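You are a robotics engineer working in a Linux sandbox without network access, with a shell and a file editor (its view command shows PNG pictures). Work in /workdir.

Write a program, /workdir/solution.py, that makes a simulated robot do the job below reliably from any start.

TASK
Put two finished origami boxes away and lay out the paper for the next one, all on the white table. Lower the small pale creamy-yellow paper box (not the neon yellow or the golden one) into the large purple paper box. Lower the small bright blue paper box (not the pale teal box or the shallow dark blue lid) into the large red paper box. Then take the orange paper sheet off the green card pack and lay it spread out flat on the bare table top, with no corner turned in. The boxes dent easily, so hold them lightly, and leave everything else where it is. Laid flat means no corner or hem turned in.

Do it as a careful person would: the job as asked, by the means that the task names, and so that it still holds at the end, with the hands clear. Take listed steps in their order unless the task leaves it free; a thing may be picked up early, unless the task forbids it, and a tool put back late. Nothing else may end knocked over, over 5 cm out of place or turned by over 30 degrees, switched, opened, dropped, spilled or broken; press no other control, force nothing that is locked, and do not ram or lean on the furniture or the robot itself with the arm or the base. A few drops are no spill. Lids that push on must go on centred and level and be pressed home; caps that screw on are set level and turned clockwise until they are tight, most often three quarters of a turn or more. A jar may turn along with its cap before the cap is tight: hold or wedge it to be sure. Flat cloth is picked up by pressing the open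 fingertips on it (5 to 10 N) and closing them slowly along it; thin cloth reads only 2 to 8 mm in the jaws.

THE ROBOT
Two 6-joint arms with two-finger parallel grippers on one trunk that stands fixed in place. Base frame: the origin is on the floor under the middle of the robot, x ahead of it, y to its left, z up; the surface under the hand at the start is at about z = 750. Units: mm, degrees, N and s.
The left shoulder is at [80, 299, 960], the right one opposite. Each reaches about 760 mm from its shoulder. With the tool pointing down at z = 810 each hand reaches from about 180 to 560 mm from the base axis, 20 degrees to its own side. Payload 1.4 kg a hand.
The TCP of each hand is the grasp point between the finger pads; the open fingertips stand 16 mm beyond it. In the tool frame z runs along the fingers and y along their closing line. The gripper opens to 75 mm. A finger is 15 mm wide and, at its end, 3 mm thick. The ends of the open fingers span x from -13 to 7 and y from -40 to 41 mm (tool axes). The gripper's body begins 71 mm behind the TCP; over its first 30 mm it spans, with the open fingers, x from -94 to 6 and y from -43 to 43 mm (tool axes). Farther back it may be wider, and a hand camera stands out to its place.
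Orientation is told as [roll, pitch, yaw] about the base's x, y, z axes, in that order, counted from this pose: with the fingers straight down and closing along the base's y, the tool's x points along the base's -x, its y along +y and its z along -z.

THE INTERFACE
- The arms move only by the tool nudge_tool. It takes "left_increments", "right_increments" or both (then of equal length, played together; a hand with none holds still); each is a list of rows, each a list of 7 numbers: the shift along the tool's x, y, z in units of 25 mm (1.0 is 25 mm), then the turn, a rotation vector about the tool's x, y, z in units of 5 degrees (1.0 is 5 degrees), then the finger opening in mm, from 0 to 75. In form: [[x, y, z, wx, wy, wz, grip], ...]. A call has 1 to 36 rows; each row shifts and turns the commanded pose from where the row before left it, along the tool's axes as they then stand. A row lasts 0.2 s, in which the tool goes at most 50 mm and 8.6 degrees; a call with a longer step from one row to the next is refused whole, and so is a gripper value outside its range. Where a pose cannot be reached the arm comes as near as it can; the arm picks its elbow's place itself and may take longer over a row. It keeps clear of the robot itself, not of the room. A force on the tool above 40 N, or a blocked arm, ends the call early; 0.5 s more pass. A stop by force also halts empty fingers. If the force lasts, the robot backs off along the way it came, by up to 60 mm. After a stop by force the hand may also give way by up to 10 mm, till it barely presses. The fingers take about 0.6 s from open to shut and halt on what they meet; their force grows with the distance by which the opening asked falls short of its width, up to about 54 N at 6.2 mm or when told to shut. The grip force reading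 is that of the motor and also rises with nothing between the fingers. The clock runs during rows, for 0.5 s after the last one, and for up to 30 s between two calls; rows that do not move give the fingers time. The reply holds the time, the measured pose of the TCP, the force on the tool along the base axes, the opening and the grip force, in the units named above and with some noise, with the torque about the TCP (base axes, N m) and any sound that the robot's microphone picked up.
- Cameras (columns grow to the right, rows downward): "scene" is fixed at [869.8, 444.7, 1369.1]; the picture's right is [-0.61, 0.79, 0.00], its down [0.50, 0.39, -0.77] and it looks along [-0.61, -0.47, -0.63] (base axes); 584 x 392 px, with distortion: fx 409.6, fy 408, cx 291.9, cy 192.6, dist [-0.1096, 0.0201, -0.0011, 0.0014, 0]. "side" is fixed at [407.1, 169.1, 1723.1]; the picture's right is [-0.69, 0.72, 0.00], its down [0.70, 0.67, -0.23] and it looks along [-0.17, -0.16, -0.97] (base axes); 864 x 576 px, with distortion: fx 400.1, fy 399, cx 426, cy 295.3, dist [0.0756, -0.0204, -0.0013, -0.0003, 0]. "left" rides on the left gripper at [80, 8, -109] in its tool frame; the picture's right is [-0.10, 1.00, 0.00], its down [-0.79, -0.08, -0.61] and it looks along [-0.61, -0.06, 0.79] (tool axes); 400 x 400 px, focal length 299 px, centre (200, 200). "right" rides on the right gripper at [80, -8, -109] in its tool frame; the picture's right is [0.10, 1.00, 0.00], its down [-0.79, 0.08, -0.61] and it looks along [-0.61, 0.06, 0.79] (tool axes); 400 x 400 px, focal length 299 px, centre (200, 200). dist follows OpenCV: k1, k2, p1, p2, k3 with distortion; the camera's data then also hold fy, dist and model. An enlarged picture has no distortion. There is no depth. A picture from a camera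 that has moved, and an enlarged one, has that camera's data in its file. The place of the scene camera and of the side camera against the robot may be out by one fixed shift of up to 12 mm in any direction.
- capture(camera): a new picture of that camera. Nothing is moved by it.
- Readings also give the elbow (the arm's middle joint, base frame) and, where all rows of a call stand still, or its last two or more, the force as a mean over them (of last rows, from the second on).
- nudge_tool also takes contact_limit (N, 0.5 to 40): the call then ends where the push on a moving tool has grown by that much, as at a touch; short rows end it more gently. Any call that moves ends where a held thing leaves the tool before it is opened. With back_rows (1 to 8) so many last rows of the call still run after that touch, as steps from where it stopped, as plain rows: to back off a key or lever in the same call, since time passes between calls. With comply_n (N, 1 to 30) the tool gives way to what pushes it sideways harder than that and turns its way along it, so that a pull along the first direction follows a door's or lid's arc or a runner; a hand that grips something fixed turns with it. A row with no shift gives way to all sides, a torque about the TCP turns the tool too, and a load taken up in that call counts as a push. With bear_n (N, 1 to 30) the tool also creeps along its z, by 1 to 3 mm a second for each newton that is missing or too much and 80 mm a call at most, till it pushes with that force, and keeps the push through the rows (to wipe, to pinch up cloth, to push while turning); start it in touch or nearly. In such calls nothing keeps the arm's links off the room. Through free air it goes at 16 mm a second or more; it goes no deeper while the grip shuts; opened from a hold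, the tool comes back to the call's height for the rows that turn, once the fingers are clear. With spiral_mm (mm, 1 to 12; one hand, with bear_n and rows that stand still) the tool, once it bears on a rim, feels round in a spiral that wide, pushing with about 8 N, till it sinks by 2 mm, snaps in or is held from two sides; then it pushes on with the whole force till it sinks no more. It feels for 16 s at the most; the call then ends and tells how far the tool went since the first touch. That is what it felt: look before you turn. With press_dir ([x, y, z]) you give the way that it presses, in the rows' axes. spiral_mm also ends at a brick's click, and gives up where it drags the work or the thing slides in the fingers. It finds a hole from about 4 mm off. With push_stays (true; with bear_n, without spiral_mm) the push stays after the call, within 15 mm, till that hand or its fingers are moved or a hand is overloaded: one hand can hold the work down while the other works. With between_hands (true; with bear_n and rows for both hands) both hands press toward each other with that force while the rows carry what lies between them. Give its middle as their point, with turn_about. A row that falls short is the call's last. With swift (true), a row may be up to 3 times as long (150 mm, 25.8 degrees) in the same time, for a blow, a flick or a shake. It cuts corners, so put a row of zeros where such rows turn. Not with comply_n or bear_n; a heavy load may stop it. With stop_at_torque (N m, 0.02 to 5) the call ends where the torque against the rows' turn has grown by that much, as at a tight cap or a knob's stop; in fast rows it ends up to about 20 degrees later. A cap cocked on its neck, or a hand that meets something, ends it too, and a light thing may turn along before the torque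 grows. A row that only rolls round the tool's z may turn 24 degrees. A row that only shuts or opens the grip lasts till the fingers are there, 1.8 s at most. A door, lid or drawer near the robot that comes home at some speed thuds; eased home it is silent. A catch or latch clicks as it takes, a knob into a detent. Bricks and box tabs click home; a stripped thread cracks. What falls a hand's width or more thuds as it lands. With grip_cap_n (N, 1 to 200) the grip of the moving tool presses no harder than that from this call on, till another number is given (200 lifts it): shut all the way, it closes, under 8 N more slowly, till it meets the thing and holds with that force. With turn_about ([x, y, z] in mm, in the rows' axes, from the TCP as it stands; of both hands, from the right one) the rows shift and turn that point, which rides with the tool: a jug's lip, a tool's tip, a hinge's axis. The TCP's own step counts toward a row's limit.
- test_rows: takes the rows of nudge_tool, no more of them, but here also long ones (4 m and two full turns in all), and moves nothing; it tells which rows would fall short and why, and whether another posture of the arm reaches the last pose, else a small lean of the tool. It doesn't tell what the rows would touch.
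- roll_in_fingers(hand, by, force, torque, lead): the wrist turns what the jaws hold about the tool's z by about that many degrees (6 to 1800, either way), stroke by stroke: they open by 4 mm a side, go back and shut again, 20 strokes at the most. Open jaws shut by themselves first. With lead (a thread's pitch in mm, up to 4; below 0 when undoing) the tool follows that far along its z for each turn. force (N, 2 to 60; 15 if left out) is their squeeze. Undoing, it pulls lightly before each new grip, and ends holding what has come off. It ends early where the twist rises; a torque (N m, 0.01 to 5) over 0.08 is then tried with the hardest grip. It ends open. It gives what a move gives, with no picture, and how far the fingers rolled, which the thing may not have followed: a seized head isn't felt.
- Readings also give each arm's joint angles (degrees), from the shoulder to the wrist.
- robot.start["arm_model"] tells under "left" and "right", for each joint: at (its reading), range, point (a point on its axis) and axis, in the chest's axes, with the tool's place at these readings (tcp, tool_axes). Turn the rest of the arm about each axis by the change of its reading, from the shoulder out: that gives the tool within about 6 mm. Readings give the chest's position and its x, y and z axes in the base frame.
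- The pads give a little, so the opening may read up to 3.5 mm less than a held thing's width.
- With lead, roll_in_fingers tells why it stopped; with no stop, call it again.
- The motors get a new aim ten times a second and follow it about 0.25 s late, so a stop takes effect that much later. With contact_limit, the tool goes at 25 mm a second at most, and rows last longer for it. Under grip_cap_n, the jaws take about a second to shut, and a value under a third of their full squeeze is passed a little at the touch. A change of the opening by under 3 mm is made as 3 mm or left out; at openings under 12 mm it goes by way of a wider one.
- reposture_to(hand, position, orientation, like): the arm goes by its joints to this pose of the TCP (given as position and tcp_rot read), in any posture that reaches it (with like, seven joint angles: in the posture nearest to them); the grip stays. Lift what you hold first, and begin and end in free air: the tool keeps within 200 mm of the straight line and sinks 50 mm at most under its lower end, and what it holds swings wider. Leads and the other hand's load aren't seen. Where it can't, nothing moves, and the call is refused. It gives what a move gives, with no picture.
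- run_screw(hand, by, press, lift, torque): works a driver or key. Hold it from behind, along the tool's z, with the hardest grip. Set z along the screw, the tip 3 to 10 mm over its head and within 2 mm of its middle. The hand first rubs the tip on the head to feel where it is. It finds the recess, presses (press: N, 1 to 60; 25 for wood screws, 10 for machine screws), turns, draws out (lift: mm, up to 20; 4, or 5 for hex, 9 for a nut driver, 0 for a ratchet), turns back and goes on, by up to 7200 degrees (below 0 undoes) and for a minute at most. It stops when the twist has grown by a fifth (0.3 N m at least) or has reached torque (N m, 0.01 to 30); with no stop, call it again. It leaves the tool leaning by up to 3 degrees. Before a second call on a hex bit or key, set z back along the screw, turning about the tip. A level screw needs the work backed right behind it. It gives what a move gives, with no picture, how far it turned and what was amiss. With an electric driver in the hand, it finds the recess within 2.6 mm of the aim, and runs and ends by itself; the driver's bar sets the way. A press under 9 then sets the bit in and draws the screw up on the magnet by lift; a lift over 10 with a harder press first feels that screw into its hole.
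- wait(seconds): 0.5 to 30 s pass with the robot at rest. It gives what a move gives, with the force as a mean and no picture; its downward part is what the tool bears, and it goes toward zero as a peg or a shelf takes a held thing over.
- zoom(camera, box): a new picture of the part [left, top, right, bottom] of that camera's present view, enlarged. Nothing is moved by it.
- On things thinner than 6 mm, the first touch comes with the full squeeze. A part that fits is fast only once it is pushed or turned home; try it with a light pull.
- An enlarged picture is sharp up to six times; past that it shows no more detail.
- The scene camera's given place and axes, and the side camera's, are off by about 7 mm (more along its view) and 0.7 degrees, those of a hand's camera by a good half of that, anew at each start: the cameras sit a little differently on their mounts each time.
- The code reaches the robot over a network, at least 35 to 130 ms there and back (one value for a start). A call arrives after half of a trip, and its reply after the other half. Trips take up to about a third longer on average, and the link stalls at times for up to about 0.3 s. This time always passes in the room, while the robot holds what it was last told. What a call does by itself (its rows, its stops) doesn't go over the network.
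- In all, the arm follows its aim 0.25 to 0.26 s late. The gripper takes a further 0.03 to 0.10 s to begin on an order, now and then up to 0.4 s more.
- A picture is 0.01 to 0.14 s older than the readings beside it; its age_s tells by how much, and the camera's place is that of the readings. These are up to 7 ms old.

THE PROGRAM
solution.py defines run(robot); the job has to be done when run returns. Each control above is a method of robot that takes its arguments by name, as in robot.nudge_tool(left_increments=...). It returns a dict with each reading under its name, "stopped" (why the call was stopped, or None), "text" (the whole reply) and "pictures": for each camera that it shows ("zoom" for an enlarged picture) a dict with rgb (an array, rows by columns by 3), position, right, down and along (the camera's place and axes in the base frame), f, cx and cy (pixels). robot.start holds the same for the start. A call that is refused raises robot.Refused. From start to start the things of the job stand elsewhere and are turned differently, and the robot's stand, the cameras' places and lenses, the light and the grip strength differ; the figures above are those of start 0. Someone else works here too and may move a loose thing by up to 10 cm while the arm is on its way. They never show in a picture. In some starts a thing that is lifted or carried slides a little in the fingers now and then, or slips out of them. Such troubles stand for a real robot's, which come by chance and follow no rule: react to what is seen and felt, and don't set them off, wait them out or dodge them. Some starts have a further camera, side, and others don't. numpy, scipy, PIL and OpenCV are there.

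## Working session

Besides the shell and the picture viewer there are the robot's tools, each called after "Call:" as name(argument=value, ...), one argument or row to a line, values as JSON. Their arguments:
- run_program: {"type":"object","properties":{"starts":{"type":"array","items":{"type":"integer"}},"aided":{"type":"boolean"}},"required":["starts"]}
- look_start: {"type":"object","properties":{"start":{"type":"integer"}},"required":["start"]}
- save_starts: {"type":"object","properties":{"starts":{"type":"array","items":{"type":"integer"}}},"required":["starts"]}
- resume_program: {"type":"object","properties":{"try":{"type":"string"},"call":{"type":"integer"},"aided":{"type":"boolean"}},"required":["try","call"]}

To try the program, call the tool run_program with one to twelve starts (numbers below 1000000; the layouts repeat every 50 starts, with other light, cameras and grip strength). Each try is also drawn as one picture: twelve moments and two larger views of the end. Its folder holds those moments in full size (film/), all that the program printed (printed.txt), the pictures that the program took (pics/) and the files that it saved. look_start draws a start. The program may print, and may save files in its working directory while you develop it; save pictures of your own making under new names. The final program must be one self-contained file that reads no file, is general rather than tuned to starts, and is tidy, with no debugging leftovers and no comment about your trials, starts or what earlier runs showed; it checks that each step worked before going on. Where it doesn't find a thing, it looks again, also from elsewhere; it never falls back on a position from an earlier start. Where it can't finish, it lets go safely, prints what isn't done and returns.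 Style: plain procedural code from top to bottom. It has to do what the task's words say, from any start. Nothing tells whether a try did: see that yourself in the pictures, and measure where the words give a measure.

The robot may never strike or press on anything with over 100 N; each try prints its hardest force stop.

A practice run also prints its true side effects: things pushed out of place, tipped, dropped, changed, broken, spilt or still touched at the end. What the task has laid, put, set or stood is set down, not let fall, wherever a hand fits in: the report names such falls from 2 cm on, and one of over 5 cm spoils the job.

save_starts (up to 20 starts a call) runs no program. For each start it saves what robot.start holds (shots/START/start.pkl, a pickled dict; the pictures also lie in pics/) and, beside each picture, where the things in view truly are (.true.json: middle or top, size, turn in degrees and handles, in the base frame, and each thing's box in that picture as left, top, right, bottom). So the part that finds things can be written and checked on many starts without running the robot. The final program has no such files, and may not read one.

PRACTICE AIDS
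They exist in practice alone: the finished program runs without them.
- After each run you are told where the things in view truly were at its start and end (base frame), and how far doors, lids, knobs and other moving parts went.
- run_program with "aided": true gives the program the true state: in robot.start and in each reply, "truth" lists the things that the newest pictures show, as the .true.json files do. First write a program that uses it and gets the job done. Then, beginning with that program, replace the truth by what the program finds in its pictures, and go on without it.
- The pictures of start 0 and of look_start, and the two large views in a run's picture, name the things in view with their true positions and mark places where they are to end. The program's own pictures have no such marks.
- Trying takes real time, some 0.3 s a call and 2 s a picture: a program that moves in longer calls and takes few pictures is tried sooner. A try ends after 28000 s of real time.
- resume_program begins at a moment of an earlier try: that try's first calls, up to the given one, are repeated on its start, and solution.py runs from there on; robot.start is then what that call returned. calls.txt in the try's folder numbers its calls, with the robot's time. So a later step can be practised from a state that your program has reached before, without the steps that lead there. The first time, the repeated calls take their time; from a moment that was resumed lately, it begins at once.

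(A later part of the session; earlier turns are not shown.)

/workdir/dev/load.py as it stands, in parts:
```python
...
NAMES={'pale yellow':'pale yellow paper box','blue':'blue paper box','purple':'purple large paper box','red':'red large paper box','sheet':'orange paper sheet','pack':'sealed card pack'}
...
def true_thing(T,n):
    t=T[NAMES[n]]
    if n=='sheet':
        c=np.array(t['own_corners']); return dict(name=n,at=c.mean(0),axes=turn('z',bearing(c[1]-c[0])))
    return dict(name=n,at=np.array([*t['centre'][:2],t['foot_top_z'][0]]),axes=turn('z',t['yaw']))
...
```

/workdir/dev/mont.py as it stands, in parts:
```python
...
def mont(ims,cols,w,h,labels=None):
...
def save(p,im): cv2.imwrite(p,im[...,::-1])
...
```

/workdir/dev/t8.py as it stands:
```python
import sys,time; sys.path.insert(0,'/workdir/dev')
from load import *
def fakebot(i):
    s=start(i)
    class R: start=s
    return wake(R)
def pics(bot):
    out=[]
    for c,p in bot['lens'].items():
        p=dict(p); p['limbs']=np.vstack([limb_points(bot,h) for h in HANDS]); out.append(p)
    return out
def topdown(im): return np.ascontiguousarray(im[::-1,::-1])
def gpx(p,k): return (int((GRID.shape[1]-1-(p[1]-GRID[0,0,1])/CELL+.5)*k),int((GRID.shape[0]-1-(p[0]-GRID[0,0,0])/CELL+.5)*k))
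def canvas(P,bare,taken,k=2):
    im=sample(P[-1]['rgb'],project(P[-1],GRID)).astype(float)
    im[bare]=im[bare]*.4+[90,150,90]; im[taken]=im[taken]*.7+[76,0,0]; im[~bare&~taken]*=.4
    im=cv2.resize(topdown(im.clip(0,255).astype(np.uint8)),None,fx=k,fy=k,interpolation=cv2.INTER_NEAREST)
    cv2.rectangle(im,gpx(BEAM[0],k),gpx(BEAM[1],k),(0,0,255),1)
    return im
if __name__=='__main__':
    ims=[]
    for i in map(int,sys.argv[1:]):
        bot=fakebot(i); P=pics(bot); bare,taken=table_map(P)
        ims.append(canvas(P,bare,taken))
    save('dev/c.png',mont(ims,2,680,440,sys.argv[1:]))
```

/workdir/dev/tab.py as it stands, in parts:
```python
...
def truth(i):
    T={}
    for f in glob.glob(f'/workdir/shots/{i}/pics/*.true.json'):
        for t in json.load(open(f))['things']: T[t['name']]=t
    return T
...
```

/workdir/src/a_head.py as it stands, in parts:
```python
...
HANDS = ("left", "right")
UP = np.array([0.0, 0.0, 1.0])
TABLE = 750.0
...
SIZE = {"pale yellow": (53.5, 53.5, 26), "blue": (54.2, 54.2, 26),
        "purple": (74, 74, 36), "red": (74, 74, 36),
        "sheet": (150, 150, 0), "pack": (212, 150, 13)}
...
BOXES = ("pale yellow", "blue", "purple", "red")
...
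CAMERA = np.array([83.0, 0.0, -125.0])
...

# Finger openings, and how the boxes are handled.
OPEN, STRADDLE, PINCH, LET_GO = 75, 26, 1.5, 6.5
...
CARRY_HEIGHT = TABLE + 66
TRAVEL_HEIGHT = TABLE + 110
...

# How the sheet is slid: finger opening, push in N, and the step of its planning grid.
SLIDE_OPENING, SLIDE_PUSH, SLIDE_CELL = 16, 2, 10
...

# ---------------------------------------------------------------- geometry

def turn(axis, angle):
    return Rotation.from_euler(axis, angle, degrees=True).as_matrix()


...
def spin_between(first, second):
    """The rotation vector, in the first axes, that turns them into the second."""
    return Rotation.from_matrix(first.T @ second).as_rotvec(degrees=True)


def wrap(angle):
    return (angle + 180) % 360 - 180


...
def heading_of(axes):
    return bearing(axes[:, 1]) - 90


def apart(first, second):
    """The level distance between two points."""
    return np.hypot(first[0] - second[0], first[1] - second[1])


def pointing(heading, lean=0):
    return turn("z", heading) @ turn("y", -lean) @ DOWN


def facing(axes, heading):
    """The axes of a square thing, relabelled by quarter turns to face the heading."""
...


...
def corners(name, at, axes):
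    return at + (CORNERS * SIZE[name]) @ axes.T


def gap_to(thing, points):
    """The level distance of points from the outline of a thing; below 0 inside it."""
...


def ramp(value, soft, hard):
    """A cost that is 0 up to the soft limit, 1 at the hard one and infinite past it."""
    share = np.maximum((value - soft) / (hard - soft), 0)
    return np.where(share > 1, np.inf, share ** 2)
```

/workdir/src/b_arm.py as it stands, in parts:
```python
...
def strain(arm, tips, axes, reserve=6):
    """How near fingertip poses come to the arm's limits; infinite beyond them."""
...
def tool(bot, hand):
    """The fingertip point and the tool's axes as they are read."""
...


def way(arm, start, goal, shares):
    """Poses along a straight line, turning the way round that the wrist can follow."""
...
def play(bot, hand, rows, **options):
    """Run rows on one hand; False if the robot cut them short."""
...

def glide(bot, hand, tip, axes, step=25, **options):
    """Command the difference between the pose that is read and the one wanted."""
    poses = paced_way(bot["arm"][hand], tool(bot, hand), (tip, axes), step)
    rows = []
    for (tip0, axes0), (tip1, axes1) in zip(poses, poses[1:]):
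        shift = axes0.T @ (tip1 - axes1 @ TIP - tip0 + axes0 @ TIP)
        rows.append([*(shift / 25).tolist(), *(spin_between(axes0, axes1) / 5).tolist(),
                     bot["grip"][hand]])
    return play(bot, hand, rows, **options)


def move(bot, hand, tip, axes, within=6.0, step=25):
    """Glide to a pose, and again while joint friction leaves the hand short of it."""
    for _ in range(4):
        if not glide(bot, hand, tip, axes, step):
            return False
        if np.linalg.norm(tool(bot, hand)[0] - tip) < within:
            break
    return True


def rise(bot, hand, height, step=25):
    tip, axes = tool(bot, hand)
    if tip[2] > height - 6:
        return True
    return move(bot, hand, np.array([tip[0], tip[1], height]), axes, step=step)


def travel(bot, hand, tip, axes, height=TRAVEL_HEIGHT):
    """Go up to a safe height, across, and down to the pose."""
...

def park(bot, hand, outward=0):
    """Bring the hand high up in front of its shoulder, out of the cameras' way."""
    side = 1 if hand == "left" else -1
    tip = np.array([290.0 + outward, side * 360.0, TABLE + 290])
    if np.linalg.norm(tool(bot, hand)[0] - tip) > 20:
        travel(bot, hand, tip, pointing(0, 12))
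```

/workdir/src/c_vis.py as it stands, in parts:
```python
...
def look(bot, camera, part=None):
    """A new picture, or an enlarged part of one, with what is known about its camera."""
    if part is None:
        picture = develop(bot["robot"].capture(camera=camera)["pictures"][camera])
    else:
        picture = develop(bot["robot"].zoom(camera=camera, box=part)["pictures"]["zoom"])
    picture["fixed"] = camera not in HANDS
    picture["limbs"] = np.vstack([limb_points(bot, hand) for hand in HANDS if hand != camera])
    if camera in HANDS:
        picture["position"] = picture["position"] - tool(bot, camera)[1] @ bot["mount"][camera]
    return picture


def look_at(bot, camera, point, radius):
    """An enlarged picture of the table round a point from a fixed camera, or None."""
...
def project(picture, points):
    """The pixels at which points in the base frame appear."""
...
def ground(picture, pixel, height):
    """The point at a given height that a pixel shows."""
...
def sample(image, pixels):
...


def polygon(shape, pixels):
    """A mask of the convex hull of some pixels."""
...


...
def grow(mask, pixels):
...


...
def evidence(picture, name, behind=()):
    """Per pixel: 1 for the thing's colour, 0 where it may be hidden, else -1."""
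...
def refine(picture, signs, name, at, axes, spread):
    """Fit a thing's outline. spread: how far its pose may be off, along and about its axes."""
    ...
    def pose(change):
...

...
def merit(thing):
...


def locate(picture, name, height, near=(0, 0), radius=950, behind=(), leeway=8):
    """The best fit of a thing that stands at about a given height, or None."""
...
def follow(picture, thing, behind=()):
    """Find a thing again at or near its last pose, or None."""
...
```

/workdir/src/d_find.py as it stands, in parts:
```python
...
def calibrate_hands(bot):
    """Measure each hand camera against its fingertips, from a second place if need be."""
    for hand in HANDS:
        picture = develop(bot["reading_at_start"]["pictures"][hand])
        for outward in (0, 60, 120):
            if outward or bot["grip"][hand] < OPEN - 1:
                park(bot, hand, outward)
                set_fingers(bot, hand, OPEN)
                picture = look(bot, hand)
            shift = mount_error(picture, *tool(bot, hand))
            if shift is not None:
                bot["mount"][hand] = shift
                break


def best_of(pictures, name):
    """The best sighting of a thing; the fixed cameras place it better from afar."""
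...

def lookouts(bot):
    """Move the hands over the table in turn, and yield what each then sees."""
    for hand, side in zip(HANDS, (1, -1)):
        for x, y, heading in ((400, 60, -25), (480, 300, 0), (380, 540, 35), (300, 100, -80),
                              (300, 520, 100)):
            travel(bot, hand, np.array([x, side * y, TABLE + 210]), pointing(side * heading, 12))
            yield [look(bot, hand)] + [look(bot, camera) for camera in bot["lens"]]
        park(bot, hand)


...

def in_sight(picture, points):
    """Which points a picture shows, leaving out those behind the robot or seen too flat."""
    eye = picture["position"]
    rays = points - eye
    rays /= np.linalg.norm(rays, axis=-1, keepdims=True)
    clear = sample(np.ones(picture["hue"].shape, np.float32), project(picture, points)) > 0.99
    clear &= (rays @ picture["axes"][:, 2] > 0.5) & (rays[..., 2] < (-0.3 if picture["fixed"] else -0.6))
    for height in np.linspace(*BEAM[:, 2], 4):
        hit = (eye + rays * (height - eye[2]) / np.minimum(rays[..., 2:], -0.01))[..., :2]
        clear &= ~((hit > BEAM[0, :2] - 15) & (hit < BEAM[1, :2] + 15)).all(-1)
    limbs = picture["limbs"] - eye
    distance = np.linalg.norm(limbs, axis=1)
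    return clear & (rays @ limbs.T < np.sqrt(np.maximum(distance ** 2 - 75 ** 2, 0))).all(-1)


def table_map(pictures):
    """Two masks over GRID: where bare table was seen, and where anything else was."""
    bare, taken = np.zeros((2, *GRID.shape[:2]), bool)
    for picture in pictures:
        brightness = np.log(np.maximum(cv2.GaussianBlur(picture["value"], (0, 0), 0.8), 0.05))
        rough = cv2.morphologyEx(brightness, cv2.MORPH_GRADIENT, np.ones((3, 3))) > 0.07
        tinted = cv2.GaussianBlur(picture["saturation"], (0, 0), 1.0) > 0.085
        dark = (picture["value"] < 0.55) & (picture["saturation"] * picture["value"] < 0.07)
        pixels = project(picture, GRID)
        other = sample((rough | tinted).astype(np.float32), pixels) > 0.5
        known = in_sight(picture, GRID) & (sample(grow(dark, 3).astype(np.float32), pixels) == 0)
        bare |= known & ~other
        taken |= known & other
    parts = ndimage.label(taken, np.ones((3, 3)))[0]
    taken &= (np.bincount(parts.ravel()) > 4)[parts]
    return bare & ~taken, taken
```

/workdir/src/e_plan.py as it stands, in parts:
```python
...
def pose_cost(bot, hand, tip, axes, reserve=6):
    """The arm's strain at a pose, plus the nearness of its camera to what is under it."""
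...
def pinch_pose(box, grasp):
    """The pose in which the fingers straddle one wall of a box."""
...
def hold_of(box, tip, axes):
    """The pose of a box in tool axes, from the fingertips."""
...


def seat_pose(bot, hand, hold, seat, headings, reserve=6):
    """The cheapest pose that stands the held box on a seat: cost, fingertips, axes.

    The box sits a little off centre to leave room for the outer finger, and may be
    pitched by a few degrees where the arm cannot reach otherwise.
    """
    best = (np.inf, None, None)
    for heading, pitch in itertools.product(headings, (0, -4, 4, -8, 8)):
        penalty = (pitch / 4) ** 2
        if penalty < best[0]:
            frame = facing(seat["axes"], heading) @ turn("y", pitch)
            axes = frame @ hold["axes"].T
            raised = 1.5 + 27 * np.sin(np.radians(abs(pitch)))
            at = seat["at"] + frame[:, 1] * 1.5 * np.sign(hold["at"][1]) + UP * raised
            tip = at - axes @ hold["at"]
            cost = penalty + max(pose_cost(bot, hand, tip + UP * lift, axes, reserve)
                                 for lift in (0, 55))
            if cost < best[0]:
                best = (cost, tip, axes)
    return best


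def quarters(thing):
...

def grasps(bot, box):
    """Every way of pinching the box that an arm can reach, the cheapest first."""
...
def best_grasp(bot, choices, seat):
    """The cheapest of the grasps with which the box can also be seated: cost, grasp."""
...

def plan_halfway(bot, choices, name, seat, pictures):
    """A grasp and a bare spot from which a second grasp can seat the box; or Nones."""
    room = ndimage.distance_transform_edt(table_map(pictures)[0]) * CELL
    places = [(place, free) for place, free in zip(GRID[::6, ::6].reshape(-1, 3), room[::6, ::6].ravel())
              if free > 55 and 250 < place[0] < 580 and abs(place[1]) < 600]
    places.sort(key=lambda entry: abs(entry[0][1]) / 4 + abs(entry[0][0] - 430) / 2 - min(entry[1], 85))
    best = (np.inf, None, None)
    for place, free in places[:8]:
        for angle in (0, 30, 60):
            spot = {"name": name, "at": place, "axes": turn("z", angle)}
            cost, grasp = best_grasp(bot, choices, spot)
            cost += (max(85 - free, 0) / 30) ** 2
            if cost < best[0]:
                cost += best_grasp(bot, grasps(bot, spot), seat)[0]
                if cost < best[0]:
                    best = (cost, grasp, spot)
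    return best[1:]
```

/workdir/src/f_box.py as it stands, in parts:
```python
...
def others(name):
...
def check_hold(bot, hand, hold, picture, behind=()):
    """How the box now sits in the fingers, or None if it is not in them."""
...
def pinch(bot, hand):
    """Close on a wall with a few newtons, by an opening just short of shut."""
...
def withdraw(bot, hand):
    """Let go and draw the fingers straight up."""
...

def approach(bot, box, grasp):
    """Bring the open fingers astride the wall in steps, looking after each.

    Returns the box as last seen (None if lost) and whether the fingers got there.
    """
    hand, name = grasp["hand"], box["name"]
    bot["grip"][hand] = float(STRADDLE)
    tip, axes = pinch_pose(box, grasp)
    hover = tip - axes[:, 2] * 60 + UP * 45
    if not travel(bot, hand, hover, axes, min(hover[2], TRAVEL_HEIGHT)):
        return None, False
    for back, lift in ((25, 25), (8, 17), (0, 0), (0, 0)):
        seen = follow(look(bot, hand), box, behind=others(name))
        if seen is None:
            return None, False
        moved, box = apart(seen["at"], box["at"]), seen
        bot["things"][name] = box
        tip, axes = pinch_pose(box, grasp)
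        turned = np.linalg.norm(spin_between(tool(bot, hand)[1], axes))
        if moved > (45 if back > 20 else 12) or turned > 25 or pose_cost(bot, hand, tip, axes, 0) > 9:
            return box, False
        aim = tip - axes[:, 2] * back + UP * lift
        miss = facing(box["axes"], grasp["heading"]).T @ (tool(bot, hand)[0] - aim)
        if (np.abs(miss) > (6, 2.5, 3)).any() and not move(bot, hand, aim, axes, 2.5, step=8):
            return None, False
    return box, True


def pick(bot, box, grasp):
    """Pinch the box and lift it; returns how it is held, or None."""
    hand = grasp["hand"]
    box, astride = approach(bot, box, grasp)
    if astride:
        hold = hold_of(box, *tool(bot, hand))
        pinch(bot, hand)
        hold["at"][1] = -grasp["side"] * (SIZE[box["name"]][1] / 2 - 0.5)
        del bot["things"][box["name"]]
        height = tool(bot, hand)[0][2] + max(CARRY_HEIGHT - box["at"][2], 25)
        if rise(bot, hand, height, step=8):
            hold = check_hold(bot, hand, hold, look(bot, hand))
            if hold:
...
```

View /workdir/dev/c.png

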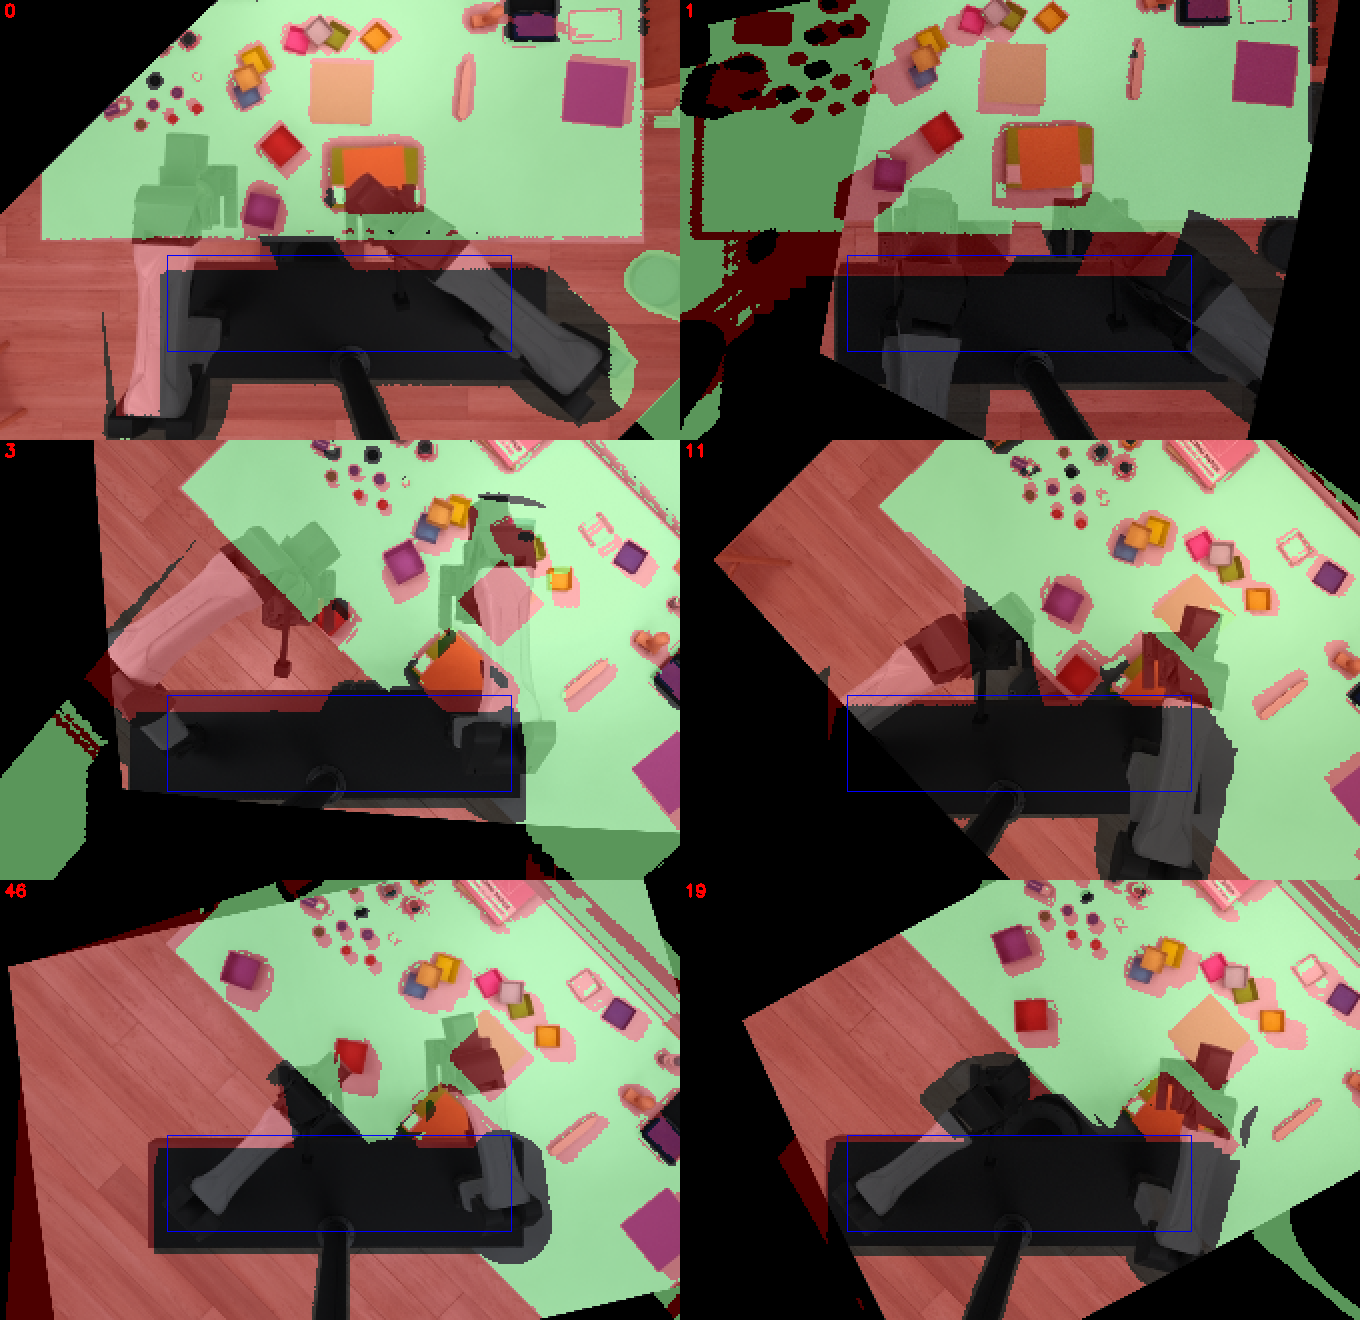

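```bash
cd /workdir; grep -l bear_n dev/*.py runs/*/solution.py; for r in 006 007 008 009 010 011 012; do echo "== $r"; grep -c bear_n runs/${r}*/solution.py; done; f=$(grep -l bear_n dev/e*.py | tail -1); echo $f; cat $f | head -80
```

```text
dev/e4.py
dev/e5.py
runs/009_start0/solution.py
runs/010_start0/solution.py
== 006
0
== 007
0
== 008
0
== 009
2
== 010
4
== 011
0
== 012
0
dev/e5.py
def run(robot):
    init(robot); h='left'
    def G(gs,**k):
        r=note(robot.nudge_tool(left_increments=[[0,0,0,0,0,0,g] for g in gs],**k)); return (r['left_grip_width'],r['left_grip_force'])
    for name,yaw,lean,side in ((YB,25,25,-1),):
        t=T(name); c=np.array(t['centre']); R=ori(yaw,lean)
        tip=c+d2(yaw+90)*side*(t['size'][0]/2-1); tip[2]=t['foot_top_z'][1]-14
        p=tip2tcp(tip,R)
        go(h,p+[0,0,60],R,g=26,tag='above')
        go(h,p,step=8,tag='down'); settle(h,p,R)
        for g in (1.1,1.3,1.5,1.8):
            out=[]
            for k in range(6):
                G([14]); out.append(G([g]))
            print('direct',g,out)
        out=[]
        for g in (1.5,1.4,1.5,1.4,1.5,1.4): out.append(G([g]))
        print('again',out)
        for g in (1.1,1.4):
            out=[]
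            for k in range(5):
                G([14]); out.append(G([11,8,5,g,g,g]))
            print('ramp',g,out)
        for cap in (1,5,10):
            out=[]
            for k in range(3):
                G([20]); out.append([G([0],grip_cap_n=cap),G([0]*10,grip_cap_n=cap)])
            print('cap',cap,out)
        go(h,g=12,n=1,tag='open')
        go(h,S['cmd'][h][0]+[0,0,70],step=8,tag='up'); pt(name)
    go(h,[350,350,950],ori(0))
    h='right'
    R=ori(90); c=np.array([360,-35,763.]); p=tip2tcp(c,R)
    go(h,p+[0,0,60],R,g=60,tag='above')
    go(h,p+[0,0,8],R,step=10,tag='near')
    go(h,n=8,bear_n=2,tag='bear'); snap(h,tag='bear'); spy(c,'scene',160);pt(OS,PK)
    for k in range(3):
        go(h,S['cmd'][h][0]+[0,-42,0],step=6,bear_n=2,tag='drag'); snap(h,tag='drag'); spy(c+[0,-100,0],'scene',200);pt(OS,PK)
    S['cmd'][h]=pose(h)
    go(h,S['cmd'][h][0]+[0,0,50],step=15,tag='up'); snap(h,tag='up'); spy(c+[0,-200,0],'scene',200);pt(OS,PK)
    c=np.array(T(OS)['centre'])+[0,-55,0]; c[2]=750; p=tip2tcp(c,R)
    go(h,p+[0,0,60],R,tag='above')
    go(h,p+[0,0,8],R,step=10,tag='near')
    go(h,n=8,bear_n=2,tag='bear'); snap(h,tag='bear'); spy(c,'scene',160);pt(OS,PK)
    for k in range(2):
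        go(h,S['cmd'][h][0]+[0,-50,0],step=6,bear_n=2,tag='drag'); snap(h,tag='drag'); spy(c,'scene',200);pt(OS,PK)
    S['cmd'][h]=pose(h)
    go(h,S['cmd'][h][0]+[0,0,150],step=15,tag='up'); snap(h,tag='up'); spy(c,'scene',200);pt(OS,PK)
    dump()
```

```bash
cd /workdir; python3 - <<'E'
h=open('src/a_head.py').read()
a=h.index('# How the sheet is slid'); b=h.index('# ---------------------------------------------------------------- geometry')
h=h[:a]+'''# How the sheet is slid: finger opening, push in N, and the places to press on it.
SLIDE_OPENING, SLIDE_PUSH = 16, 2
PRESS_CELLS = list(itertools.product((-6, -4, -2, 0, 2, 4, 6), repeat=2))

# The side of a cell in maps of the table, and of a step in planning the sheet's way.
CELL, STRIDE = 4.5, 9


'''+h[b:]
h=h.replace('''def ramp(''','''def lattice(at, heading, cell, count):
    """A level square grid of points, with so many cells to each side of its middle."""
    steps = np.arange(-count, count + 1) * cell
    return at + np.stack(np.broadcast_arrays(steps[:, None], steps, 0), -1) @ turn("z", heading).T


def ramp(''')
open('src/a_head.py','w').write(h)

s=open('src/b_arm.py').read()
a=s.index('def park(')
s=s[:a]+'''def park(bot, hand, outward=0):
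    """Bring the hand high up beside its shoulder, out of the way."""
    side = 1 if hand == "left" else -1
    tip = np.array([260.0 + outward, side * 440.0, TABLE + 290])
    if np.linalg.norm(tool(bot, hand)[0] - tip) > 20:
        travel(bot, hand, tip, pointing(side * 20, 12))


def go_to(bot, hand, tip, axes, opening):
    """Travel to a pose with an empty hand, once the other one is parked."""
    park(bot, HANDS[hand == "left"])
    rise(bot, hand, min(tip[2], TRAVEL_HEIGHT))
    bot["grip"][hand] = float(opening)
    near = apart(tool(bot, hand)[0], tip) < 60
    return travel(bot, hand, tip, axes, min(tip[2], TRAVEL_HEIGHT) if near else TRAVEL_HEIGHT)


'''
s=s.replace('def glide(bot, hand, tip, axes, step=25','def glide(bot, hand, tip, axes, step=35').replace('within=6.0, step=25','within=6.0, step=35').replace('def rise(bot, hand, height, step=25)','def rise(bot, hand, height, step=20)')
open('src/b_arm.py','w').write(s)

s=open('src/d_find.py').read()
a=s.index('def lookouts('); b=s.index('def in_sight(')
s=s[:a]+'''def overview(bot):
    """Pictures from the fixed cameras with the hands parked; notes where the boxes are."""
    for hand in HANDS:
        park(bot, hand)
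    pictures = [look(bot, camera) for camera in bot["lens"]]
    sightings = [best_of(pictures, name) for name in BOXES]
    bot["things"] = {thing["name"]: thing for thing in sightings if thing}
    return pictures


def find(bot, name, pictures):
    """A thing as the pictures show it, else as a search with the hands does; or None."""
    thing = best_of(pictures, name)
    for (x, y, heading), hand in itertools.product(LOOKOUTS, HANDS):
        if merit(thing) > 0.6:
            break
        side = 1 if hand == "left" else -1
        go_to(bot, hand, np.array([x, side * y, TABLE + 210]), pointing(side * heading, 12), OPEN)
        views = [look(bot, camera) for camera in (hand, *bot["lens"])]
        thing = max(thing, best_of(views, name), key=merit)
    return thing


def close_views(bot, point, radius):
    """Yield pictures of the table round a point: enlarged ones, then some from a hand."""
    for camera in bot["lens"]:
        picture = look_at(bot, camera, point, radius)
        if picture:
            yield picture
    poses = []
    for hand, heading, lean in itertools.product(HANDS, range(-150, 180, 30), (-12, 0, 12, 24)):
        axes = pointing(heading, lean)
        tip = point + axes @ CAMERA * min(radius, 220) / -CAMERA[2]
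        poses.append((strain(bot["arm"][hand], tip, axes)[0] + lean / 40, heading, hand, tip, axes))
    for _ in range(2):
        cost, heading, hand, tip, axes = min(poses, key=lambda pose: pose[0])
        poses = [pose for pose in poses if abs(wrap(pose[1] - heading)) > 45]
        if np.isfinite(cost) and go_to(bot, hand, tip, axes, OPEN):
            yield look(bot, hand)


'''+s[b:]
a=s.index('def table_map(')
s=s[:a]+'''def table_map(pictures, points):
    """Two masks over a grid: where bare table was seen, and where anything else was."""
    bare, taken = np.zeros((2, *points.shape[:2]), bool)
    for picture in pictures:
        brightness = np.log(np.maximum(cv2.GaussianBlur(picture["value"], (0, 0), 0.8), 0.05))
        rough = cv2.morphologyEx(brightness, cv2.MORPH_GRADIENT, np.ones((3, 3))) > 0.07
        tinted = cv2.GaussianBlur(picture["saturation"], (0, 0), 1.0) > 0.085
        dark = (picture["value"] < 0.55) & (picture["saturation"] * picture["value"] < 0.07)
        pixels = project(picture, points)
        other = sample((rough | tinted).astype(np.float32), pixels) > 0.5
        known = in_sight(picture, points) & (sample(grow(dark, 3).astype(np.float32), pixels) == 0)
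        bare |= known & ~other
        taken |= known & other
    parts = ndimage.label(taken, np.ones((3, 3)))[0]
    taken &= (np.bincount(parts.ravel()) > 4)[parts]
    return bare & ~taken, taken


'''
open('src/d_find.py','w').write(s)
h=open('src/a_head.py').read()
h=h.replace("# Finger openings, and","""# Where the left hand looks for what the fixed cameras miss: x, y and heading.
LOOKOUTS = ((400, 60, -25), (480, 300, 0), (380, 540, 35), (300, 100, -80), (300, 520, 100))

# Finger openings, and""")
open('src/a_head.py','w').write(h)

s=open('src/e_plan.py').read()
s=s.replace("raised = 1.5 + 27","raised = 3.5 + 27")
a=s.index('def plan_halfway(')
s=s[:a]+'''def plan_halfway(bot, choices, name, seat, pictures):
    """One of the grasps and a bare spot to stand the box on: cost, grasp, spot.

    The cost is over 20 if no second grasp could seat the box from there.
    """
    points = lattice(np.array([420.0, 0.0, TABLE]), 0, CELL, 150)
    room = ndimage.distance_transform_edt(table_map(pictures, points)[0]) * CELL
    places = [(place, free) for place, free
              in zip(points[::10, ::10].reshape(-1, 3), room[::10, ::10].ravel())
              if free > 55 and 240 < place[0] < 580 and abs(place[1]) < 600]
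    places.sort(key=lambda entry: apart(entry[0], seat["at"]) / 5 - min(entry[1], 85))
    best = (np.inf, None, None)
    for (place, free), angle in itertools.product(places[:14], (0, 30, 60)):
        spot = {"name": name, "at": place, "axes": turn("z", angle)}
        cost, grasp = best_grasp(bot, choices, spot)
        cost += (max(85 - free, 0) / 30) ** 2
        if cost < best[0]:
            cost += min(best_grasp(bot, grasps(bot, spot), seat)[0], 20)
            if cost < best[0]:
                best = (cost, grasp, spot)
    return best


def plan_move(bot, box, seat, pictures):
    """A grasp and where to go with it: the seat or a spot halfway; Nones if neither."""
    choices = grasps(bot, box)
    grasp = best_grasp(bot, choices, seat)[1]
    if grasp:
        return grasp, seat
    cost, grasp, spot = plan_halfway(bot, choices, box["name"], seat, pictures)
    return (grasp, spot) if cost < 20 else (None, None)


'''
open('src/e_plan.py','w').write(s)

s=open('src/f_box.py').read()
a=s.index('def approach(')
s=s[:a]+'''def approach(bot, box, grasp):
    """Bring the open fingers astride the wall in steps, looking after each.

    Returns the box as last seen (None if lost) and whether the fingers got there.
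    """
    hand, name = grasp["hand"], box["name"]
    tip, axes = pinch_pose(box, grasp)
    planned = pose_cost(bot, hand, tip, axes)
    if not go_to(bot, hand, tip - axes[:, 2] * 60 + UP * 45, axes, STRADDLE):
        return None, False
    for back, lift in ((25, 25), (8, 17), (0, 0), (0, 0)):
        seen = follow(look(bot, hand), box, behind=others(name))
        if seen is None:
            return None, False
        moved, box = apart(seen["at"], box["at"]), seen
        bot["things"][name] = box
        tip, axes = pinch_pose(box, grasp)
        if back > 20:
            unfit = moved > 45 or pose_cost(bot, hand, tip, axes) > planned + 0.3
        else:
            unfit = moved > 12 or np.isinf(pose_cost(bot, hand, tip, axes, 0))
        if unfit or np.linalg.norm(spin_between(tool(bot, hand)[1], axes)) > 25:
            return box, False
        aim = tip - axes[:, 2] * back + UP * lift
        miss = facing(box["axes"], grasp["heading"]).T @ (tool(bot, hand)[0] - aim)
        if (np.abs(miss) > (6, 2.5, 3)).any() and not move(bot, hand, aim, axes, 2.5, step=10):
            return None, False
    return box, True


def lift(bot, box, grasp):
    """Pinch the wall between the fingers and lift the box; how it is held, or None."""
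    hand = grasp["hand"]
    hold = hold_of(box, *tool(bot, hand))
    hold["at"][1] = -grasp["side"] * (SIZE[box["name"]][1] / 2 - 0.5)
    pinch(bot, hand)
    del bot["things"][box["name"]]
    rise(bot, hand, tool(bot, hand)[0][2] + max(CARRY_HEIGHT - box["at"][2], 25), step=10)
    return check_hold(bot, hand, hold, look(bot, hand))


def lower(bot, hand, hold, seat):
    """Carry the held box to its seat and lower it, steering by the hand's camera.

    The seat is a large box, or a bare spot named after the held box. Returns whether
    the box got there, and how it is held (None if it has slipped out).
    """
    boxed = seat["name"] != hold["name"]
    _, tip, axes = seat_pose(bot, hand, hold, seat, quarters(seat), reserve=0)
    if tip is None:
        return False, hold
    heading, height = heading_of(axes), CARRY_HEIGHT - TABLE
    hover = tip + UP * height - axes[:, 2] * [50, 50, 0]
    going = travel(bot, hand, hover, axes, hover[2] - 6)
    stages, corrections = [50, 43, 20, 0], 0
    while stages or not going:
        picture = look(bot, hand)
        sunk = boxed and height < 40
        hold = check_hold(bot, hand, hold, picture, [seat["name"]] if sunk else [])
        if hold is None or not going:
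            return False, hold
        if boxed and not sunk:
            seen = follow(picture, seat, behind=others(seat["name"]))
            bot["things"][seat["name"]] = seen or seat
            if seen is None or apart(seen["at"], seat["at"]) > (45 if height > 60 else 15):
                return False, hold
            seat = seen
        _, tip, axes = seat_pose(bot, hand, hold, seat, [heading], reserve=0)
        if tip is None:
            return False, hold
        here, turned = tool(bot, hand)
        askew = apart(here, tip) > 3 or np.linalg.norm(spin_between(turned, axes)) > 4
        if stages[0] == 20 and boxed and askew and corrections < 4:
            corrections += 1
        else:
            height = stages.pop(0)
        going = move(bot, hand, tip + UP * height, axes, 2.0, step=8)
    return True, hold


def deliver(bot, hand, hold, goal, seat, pictures):
    """Stand the held box on its goal, or else on a bare spot, and let go."""
    for attempt in range(6):
        seated, hold = lower(bot, hand, hold, goal)
        if seated or hold is None:
            break
        if goal["name"] == seat["name"] and attempt < 3:
            goal = bot["things"][seat["name"]]
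            if attempt == 1:
                views = [look(bot, camera) for camera in bot["lens"]]
                goal = best_of(views, seat["name"]) or goal
        else:
            grasp = {"hand": hand, "hold": hold, "cost": 0}
            goal = plan_halfway(bot, [grasp], hold["name"], seat, pictures)[2] or goal
    if hold is None:
        print("The box has slipped out of the fingers.")
    withdraw(bot, hand)


def stands_inside(picture, name, seat):
    """Whether a picture shows a small box standing in the large one; None if unclear."""
    seat = follow(picture, seat, behind=others(seat["name"]))
    if seat is None or seat["seen"] < 0.4:
        return None
    rim = corners(seat["name"], seat["at"], seat["axes"])[1::2]
    mouth = polygon(picture["hue"].shape, project(picture, rim))
    signs = evidence(picture, name)
    signs[grow(~mouth, 2) & (signs < 0)] = 0
    fit = refine(picture, signs, name, seat["at"] + UP, seat["axes"], (6, 6, 1, 1, 1, 10))
    return fit["match"] > 0.85 and fit["seen"] > 0.2


def is_stowed(bot, name, seat):
    """Look closely into the large box, until two pictures agree or there are no more."""
    verdicts = []
    for picture in close_views(bot, seat["at"] + UP * 20, 110):
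        verdicts.append(stands_inside(picture, name, seat))
        if 2 in (verdicts.count(True), verdicts.count(False)):
            break
    return verdicts.count(True) > verdicts.count(False)


def stow(bot, name, large):
    """Put a small box into a large one; True once it is seen standing in it."""
    for _ in range(12):
        pictures = overview(bot)
        seat, box = find(bot, large, pictures), bot["things"].get(name)
        if seat is None:
            print(f"The {large} box is nowhere to be seen.")
            return False
        if (merit(box) < 0.6 or gap_to(seat, box["at"]) < 25) and is_stowed(bot, name, seat):
            return True
        box = find(bot, name, pictures)
        if box is None:
            print(f"The {name} box is nowhere to be seen.")
            return False
        bot["things"].update({name: box, large: seat})
        for _ in range(4):
            grasp, goal = plan_move(bot, box, seat, pictures)
            if grasp is None:
                print(f"No arm can bring the {name} box to the {large} one.")
                return False
            box, astride = approach(bot, box, grasp)
            if astride or box is None:
                break
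        if astride:
            hold = lift(bot, box, grasp)
            if hold:
                deliver(bot, grasp["hand"], hold, goal, seat, pictures)
            else:
                print(f"The {name} box did not come up with the fingers.")
                withdraw(bot, grasp["hand"])
    return False


'''
open('src/f_box.py','w').write(s)
E
cat > src/g_sheet.py <<'E'
# ---------------------------------------------------------------- the sheet

def find_pack(picture, near):
    """The card pack close to a point, or None; its label is as white as the table."""
    signs = evidence(picture, "pack", ["sheet"])
    votes = np.maximum(signs, -0.3)
    best = (-np.inf, None, None)
    for heading in range(0, 180, 4):
        points = lattice(np.array([near[0], near[1], TABLE + 7]), heading, 4, 60)
        scores = cv2.blur(sample(votes, project(picture, points)), (37, 53))[27:-27, 27:-27]
        cell = np.unravel_index(scores.argmax(), scores.shape)
        if scores[cell] > best[0]:
            best = (scores[cell], points[27:, 27:][cell] - UP * 7, turn("z", heading))
    pack = refine(picture, signs, "pack", *best[1:], (8, 8, 0.1, 0.1, 0.1, 3))
    return pack if pack["match"] > 0.4 and pack["seen"] > 0.06 else None


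def drape(pack, points):
    """The height of the sheet at points on or beside the pack."""
    return TABLE + SIZE["pack"][2] * np.clip(1 - gap_to(pack, points) / 70, 0, 1)


def sight_sheet(picture, sheet_near, pack_near):
    """The sheet and the pack as one picture shows them, or Nones."""
    sheet = locate(picture, "sheet", TABLE + 7, sheet_near, 220)
    pack = find_pack(picture, pack_near) if merit(sheet) > 0.6 else None
    if pack is None:
        return None, None
    heights = drape(pack, corners("sheet", sheet["at"], sheet["axes"]))
    at = ground(picture, project(picture, sheet["at"]), heights.mean())
    slant = (0.5 if picture["fixed"] else 3) + np.ptp(heights) / 4
    signs = evidence(picture, "sheet")
    return refine(picture, signs, "sheet", at, sheet["axes"], (9, 9, 0.1, slant, slant, 5)), pack


def register(picture, seen, sheet):
    """The picture with its camera shifted, so that it shows the sheet where another does."""
    swing = sheet["axes"] @ facing(seen["axes"], heading_of(sheet["axes"])).T
    return dict(picture, axes=swing @ picture["axes"],
                position=sheet["at"] + swing @ (picture["position"] - seen["at"]))


def surroundings(pictures, sheet, pack):
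    """Maps on a grid round the sheet, in its own axes, for planning its way.

    room: the gap to anything but bare table that it would have with its middle there;
    toll: the cost of passing there; firm: where it lies level enough to press on.
    """
    points = lattice(sheet["at"] * [1, 1, 0] + UP * TABLE, heading_of(sheet["axes"]), CELL, 100)
    bare, taken = table_map(pictures, points)
    covered, to_pack = gap_to(sheet, points) < 9, gap_to(pack, points)
    free = (bare | covered) & (to_pack > 0)
    half = SIZE["sheet"][0] / 2
    room = ndimage.distance_transform_cdt(np.pad(free, 1))[1:-1, 1:-1] * CELL - half
    beside = ~free & (to_pack > 25)
    burden = 300.0 * (beside & taken) + 12 * beside + (to_pack < 0)
    toll = 1 + ndimage.uniform_filter(burden, int(2 * half / CELL) + 4)
    firm = (to_pack < -18) | (to_pack > 45)
    inner = np.s_[28:-28:2, 28:-28:2]
    return {"room": room[inner], "toll": toll[inner], "firm": firm[inner]}


def neighbours(costs):
    """The least of the costs beside each cell, and of those across its corners."""
    padded = np.pad(costs, ((0, 0), (1, 1), (1, 1)), constant_values=np.inf)
    along = np.minimum(padded[:, :-2], padded[:, 2:])
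    across = np.minimum(padded[:, 1:-1, :-2], padded[:, 1:-1, 2:])
    return np.minimum(along[..., 1:-1], across), np.minimum(along[..., :-2], along[..., 2:])


def plan_stroke(bot, maps, sheet):
    """The first stroke on the cheapest way to a roomy spot: hand, axes, points; or None.

    A stroke keeps one heading and one place on the sheet, and never crosses the pack's
    edge. The cost to go is found for each of them by spreading it from the good spots.
    """
    middle = len(maps["room"]) // 2
    points = lattice(sheet["at"], heading_of(sheet["axes"]), STRIDE, middle)
    presses, efforts = [], []
    for hand, heading in itertools.product(HANDS, range(-135, 180, 45)):
        reach = np.maximum(*(strain(bot["arm"][hand], points.reshape(-1, 3) + UP * lift,
                                    pointing(heading)) for lift in (0, 45)))
        reach = np.where(maps["firm"], reach.reshape(points.shape[:2]), np.inf)
        for cell in PRESS_CELLS if np.isfinite(reach).any() else ():
            presses.append((hand, pointing(heading), cell))
            efforts.append(maps["toll"] + np.abs(cell).max() / 20
                           + ndimage.shift(reach, np.negative(cell), order=0, cval=np.inf))
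    if not presses:
        return None
    efforts = np.array(efforts, np.float32)
    resting = (80 * ramp(maps["room"], 45, 17)).astype(np.float32)
    to_go = np.full_like(efforts, np.inf)
    for _ in range(90):
        loose = np.minimum(resting, to_go.min(0) + 25)
        straight, diagonal = neighbours(to_go)
        cheaper = efforts + np.minimum(np.minimum(straight, diagonal + 0.41 * efforts), loose)
        if np.array_equal(cheaper, to_go):
            break
        to_go = cheaper
    straight, diagonal = neighbours(to_go[:, middle - 1:middle + 2, middle - 1:middle + 2])
    opening = efforts[:, middle, middle] + np.minimum(straight, diagonal)[:, 1, 1]
    if np.isinf(opening.min()):
        return None
    costs, (hand, axes, cell) = to_go[opening.argmin()], presses[opening.argmin()]
    route = [(middle, middle)]
    while True:
        row, column = route[-1]
        onward = min(((row + i, column + j) for i, j in itertools.product((0, -1, 1), repeat=2)
                      if (i or j) and 0 <= min(row + i, column + j) <= max(row + i, column + j) <= 2 * middle),
                     key=lambda place: costs[place])
        if len(route) > 1 and loose[row, column] <= costs[onward]:
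            break
        route.append(onward)
    return hand, axes, [points[row + cell[0], column + cell[1]] for row, column in route]


def drag(bot, hand, axes, points):
    """Press the fingertips on the first point, draw them along the others, and lift."""
    still = [[0.0] * 6 + [bot["grip"][hand]]] * 8
    if (move(bot, hand, points[0] + UP * 16, axes, 3, step=10)
            and play(bot, hand, still, bear_n=SLIDE_PUSH)):
        for point in points[:0:-4][::-1]:
            tip, turned = tool(bot, hand)
            if not glide(bot, hand, np.array([*point[:2], tip[2]]), turned, 8, bear_n=SLIDE_PUSH):
                break
    rise(bot, hand, TABLE + 60, step=8)


def slide(bot, maps, sheet, stroke, witness):
    """Make a stroke, once the hand's own camera has placed the sheet.

    witness is the fixed camera whose picture the maps go by, if any; it tells whether
    the sheet has been moved since.
    """
    mapped = sheet
    for _ in range(4):
        hand, axes, points = stroke
        if not go_to(bot, hand, points[0] + UP * 55, axes, SLIDE_OPENING):
            return
        seen = follow(look(bot, hand), sheet)
        if seen is None or apart(seen["at"], mapped["at"]) > 60:
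            return
        facing_axes = facing(seen["axes"], heading_of(sheet["axes"]))
        press = seen["at"] + facing_axes @ sheet["axes"].T @ (points[0] - sheet["at"])
        axes_now = turn("z", heading_of(facing_axes))
        sheet = dict(seen, axes=axes_now,
                     at=press - axes_now @ turn("z", -heading_of(sheet["axes"])) @ (points[0] - sheet["at"]))
        stroke = plan_stroke(bot, maps, sheet)
        if stroke is None:
            return
        if stroke[0] == hand and np.allclose(stroke[1], axes) and apart(stroke[2][0], press) < 45:
            break
    picture = look_at(bot, witness, mapped["at"], 200) if witness else None
    seen = follow(picture, mapped) if picture else None
    if seen is None or apart(ground(picture, project(picture, seen["at"]), mapped["at"][2]), mapped["at"]) < 10:
        hand, axes, points = stroke
        if go_to(bot, hand, points[0] + UP * 45, axes, SLIDE_OPENING):
            drag(bot, hand, axes, points)


def lay_sheet(bot):
    """Slide the sheet off the pack; True once it is seen flat with bare table all round."""
    pack = None
    for _ in range(10):
        sheet = find(bot, "sheet", overview(bot))
        if sheet is None:
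            print("The orange sheet is nowhere to be seen.")
            return False
        pictures, stroke = [], None
        for picture in close_views(bot, sheet["at"], 400):
            seen, seen_pack = sight_sheet(picture, sheet["at"], (pack or sheet)["at"])
            if seen and not pictures:
                sheet, pack = seen, seen_pack
            if seen:
                pictures.append(register(picture, seen, sheet))
            if pictures and picture["camera"] in (*HANDS, list(bot["lens"])[-1]):
                maps = surroundings(pictures, sheet, pack)
                middle = len(maps["room"]) // 2
                if maps["room"][middle, middle] > 12:
                    return sheet["match"] > 0.9 and sheet["seen"] > 0.9
                stroke = plan_stroke(bot, maps, sheet)
                if stroke:
                    break
        if stroke is None:
            print("No way was found to slide the sheet to a bare spot.")
            return False
        slide(bot, maps, sheet, stroke, pictures[0]["camera"] if pictures[0]["fixed"] else None)
    return False


E
python3 - <<'E'
s=open('/workdir/src/c_vis.py').read()
s=s.replace('''    picture["fixed"] = camera not in HANDS
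''','''    picture.update(camera=camera, fixed=camera not in HANDS)
''')
open('/workdir/src/c_vis.py','w').write(s)
s=open('/workdir/src/z_run.py').read()
s=s.replace('''    for hand in HANDS:
        park(bot, hand)
''','''    if not lay_sheet(bot):
        print("Not done: the orange sheet does not lie flat on the bare table.")
    for hand in HANDS:
        park(bot, hand)
''')
open('/workdir/src/z_run.py','w').write(s)
E
cat > dev/t9.py <<'E'
import sys,time; sys.path.insert(0,'/workdir/dev')
from t8 import *
ims=[]
cams=sys.argv[1].split(',')
for i in eval(sys.argv[2]):
    bot=fakebot(i); T=truth(i); P=[p for p,c in zip(pics(bot),bot['lens']) if c in cams]
    ts,tp=true_thing(T,'sheet'),true_thing(T,'pack'); tp['axes']=turn('z',T[NAMES['pack']]['yaw'])
    sheet=best_of(P,'sheet'); R=[]; t0=time.time()
    if sheet is None: print(i,'no sheet'); continue
    for p in P:
        s,k=sight_sheet(p,sheet['at'],sheet['at'])
        if s and not R: sheet,pack=s,k
        if s: R.append(register(p,s,sheet)); print(i,'sheet',(s['at']-ts['at']),'m %.2f'%s['match'],'pack rel',(k['at']-tp['at']-s['at']+ts['at'])[:2],'yaw %.0f'%((heading_of(k['axes'])-heading_of(tp['axes'])+90)%180-90),'m %.2f s %.2f'%(k['match'],k['seen']),end=' | ')
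    if not R: print(i,'NO SIGHT'); continue
    maps=surroundings(R,sheet,pack)
    pts=lattice(sheet['at']*[1,1,0]+UP*750,0,3,140); b,t=table_map(R,pts)
    im=sample(R[0]['rgb'],project(R[0],pts)).astype(float); im[b]=im[b]*.4+[90,150,90]; im[t]=im[t]*.7+[76,0,0]; im[~b&~t]*=.4
    im=topdown(im.clip(0,255).astype(np.uint8)); c0=sheet['at'].copy()
    px=lambda p:(int(140-(p[1]-c0[1])/3),int(140-(p[0]-c0[0])/3))
    def quad(t,col): cv2.polylines(im,[np.array([px(c) for c in corners(t['name'],t['at'],t['axes'])[[0,2,6,4]]])],True,col,1)
    quad(pack,(0,0,255)); off=ts['at']-sheet['at']
    cur=dict(sheet,at=sheet['at']+off)
    for n in range(5):
        t1=time.time(); st=plan_stroke(bot,maps,cur)
        if st is None: print('NO PLAN',end=''); break
        h,ax,pp=st; d=pp[-1]-pp[0]; print(h[0],round(heading_of(ax)),len(pp),'%.1fs'%(time.time()-t1),end='; ')
        cv2.polylines(im,[np.array([px(p-off) for p in pp])],False,(0,0,0),2)
        sh=np.round(turn('z',heading_of(cur['axes'])).T@d/STRIDE).astype(int)[:2]
        maps={k:ndimage.shift(v,-sh,order=0,cval={'room':-75,'toll':300,'firm':0}[k]) for k,v in maps.items()}
        cur=dict(cur,at=cur['at']+d); quad(dict(cur,at=cur['at']-off),(255,0,255))
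        m=len(maps['room'])//2
        if maps['room'][m,m]>12: print('room',maps['room'][m,m],end=''); break
    print(); ims.append(im)
if ims: save('dev/c.png',mont(ims,4,340,340,[str(i) for i in eval(sys.argv[2])]))
E
python3 dev/t9.py scene '[0,1,2,3,4,5,7,9,11,19,42,46]'
```

```text
0 sheet [ 0.24 -7.14 -0.39] m 0.91 pack rel [2.48 3.93] yaw -0 m 0.56 s 0.19 | r -45 14 1.7s; r -45 15 1.7s; room 42.0
1 sheet [-34.65  20.8   -0.73] m 0.95 pack rel [ 3.55 -2.72] yaw -0 m 0.63 s 0.22 | NO PLAN
2 sheet [ 0.56  9.24 -0.47] m 0.93 pack rel [0.76 0.05] yaw -0 m 0.71 s 0.23 | NO PLAN
3 sheet [-14.59  -2.11  -0.47] m 0.94 pack rel [2.9  1.84] yaw -0 m 0.61 s 0.17 | r -90 5 1.7s; r -90 5 1.8s; r -135 14 1.9s; room 19.5
4 sheet [-1.09 -8.5  -0.42] m 0.93 pack rel [2.93 2.47] yaw 0 m 0.56 s 0.18 | r -45 14 1.5s; r -45 15 1.8s; room 42.0
5 sheet [-33.1   -8.07  -0.59] m 0.91 pack rel [5.16 4.51] yaw -2 m 0.52 s 0.19 | r -90 12 1.5s; r 90 18 1.3s; room 24.0
7 sheet [ 9.44 -2.98 -0.5 ] m 0.92 pack rel [1.24 1.07] yaw 0 m 0.66 s 0.15 | NO PLAN
9 sheet [ -3.75 -11.4   -0.58] m 0.90 pack rel [0.02 2.23] yaw -0 m 0.58 s 0.17 | NO PLAN
11 sheet [11.44  4.65 -0.61] m 0.90 pack rel [-0.38  0.06] yaw -1 m 0.58 s 0.15 | r -90 4 1.7s; r -90 5 1.7s; r 0 21 1.7s; room 19.5
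19 sheet [-27.2  -19.58  -0.44] m 0.87 pack rel [-0.2   7.44] yaw -0 m 0.52 s 0.16 | r -90 6 1.7s; r -90 9 1.7s; r -45 16 1.7s; room 33.0
42 sheet [-13.67   0.16  -0.71] m 0.84 pack rel [0.36 6.39] yaw -2 m 0.53 s 0.16 | r 90 7 1.7s; r 0 18 1.7s; room 19.5
46 sheet [-18.93 -18.37  -0.47] m 0.91 pack rel [1.14 2.21] yaw 1 m 0.56 s 0.13 | NO PLAN
```

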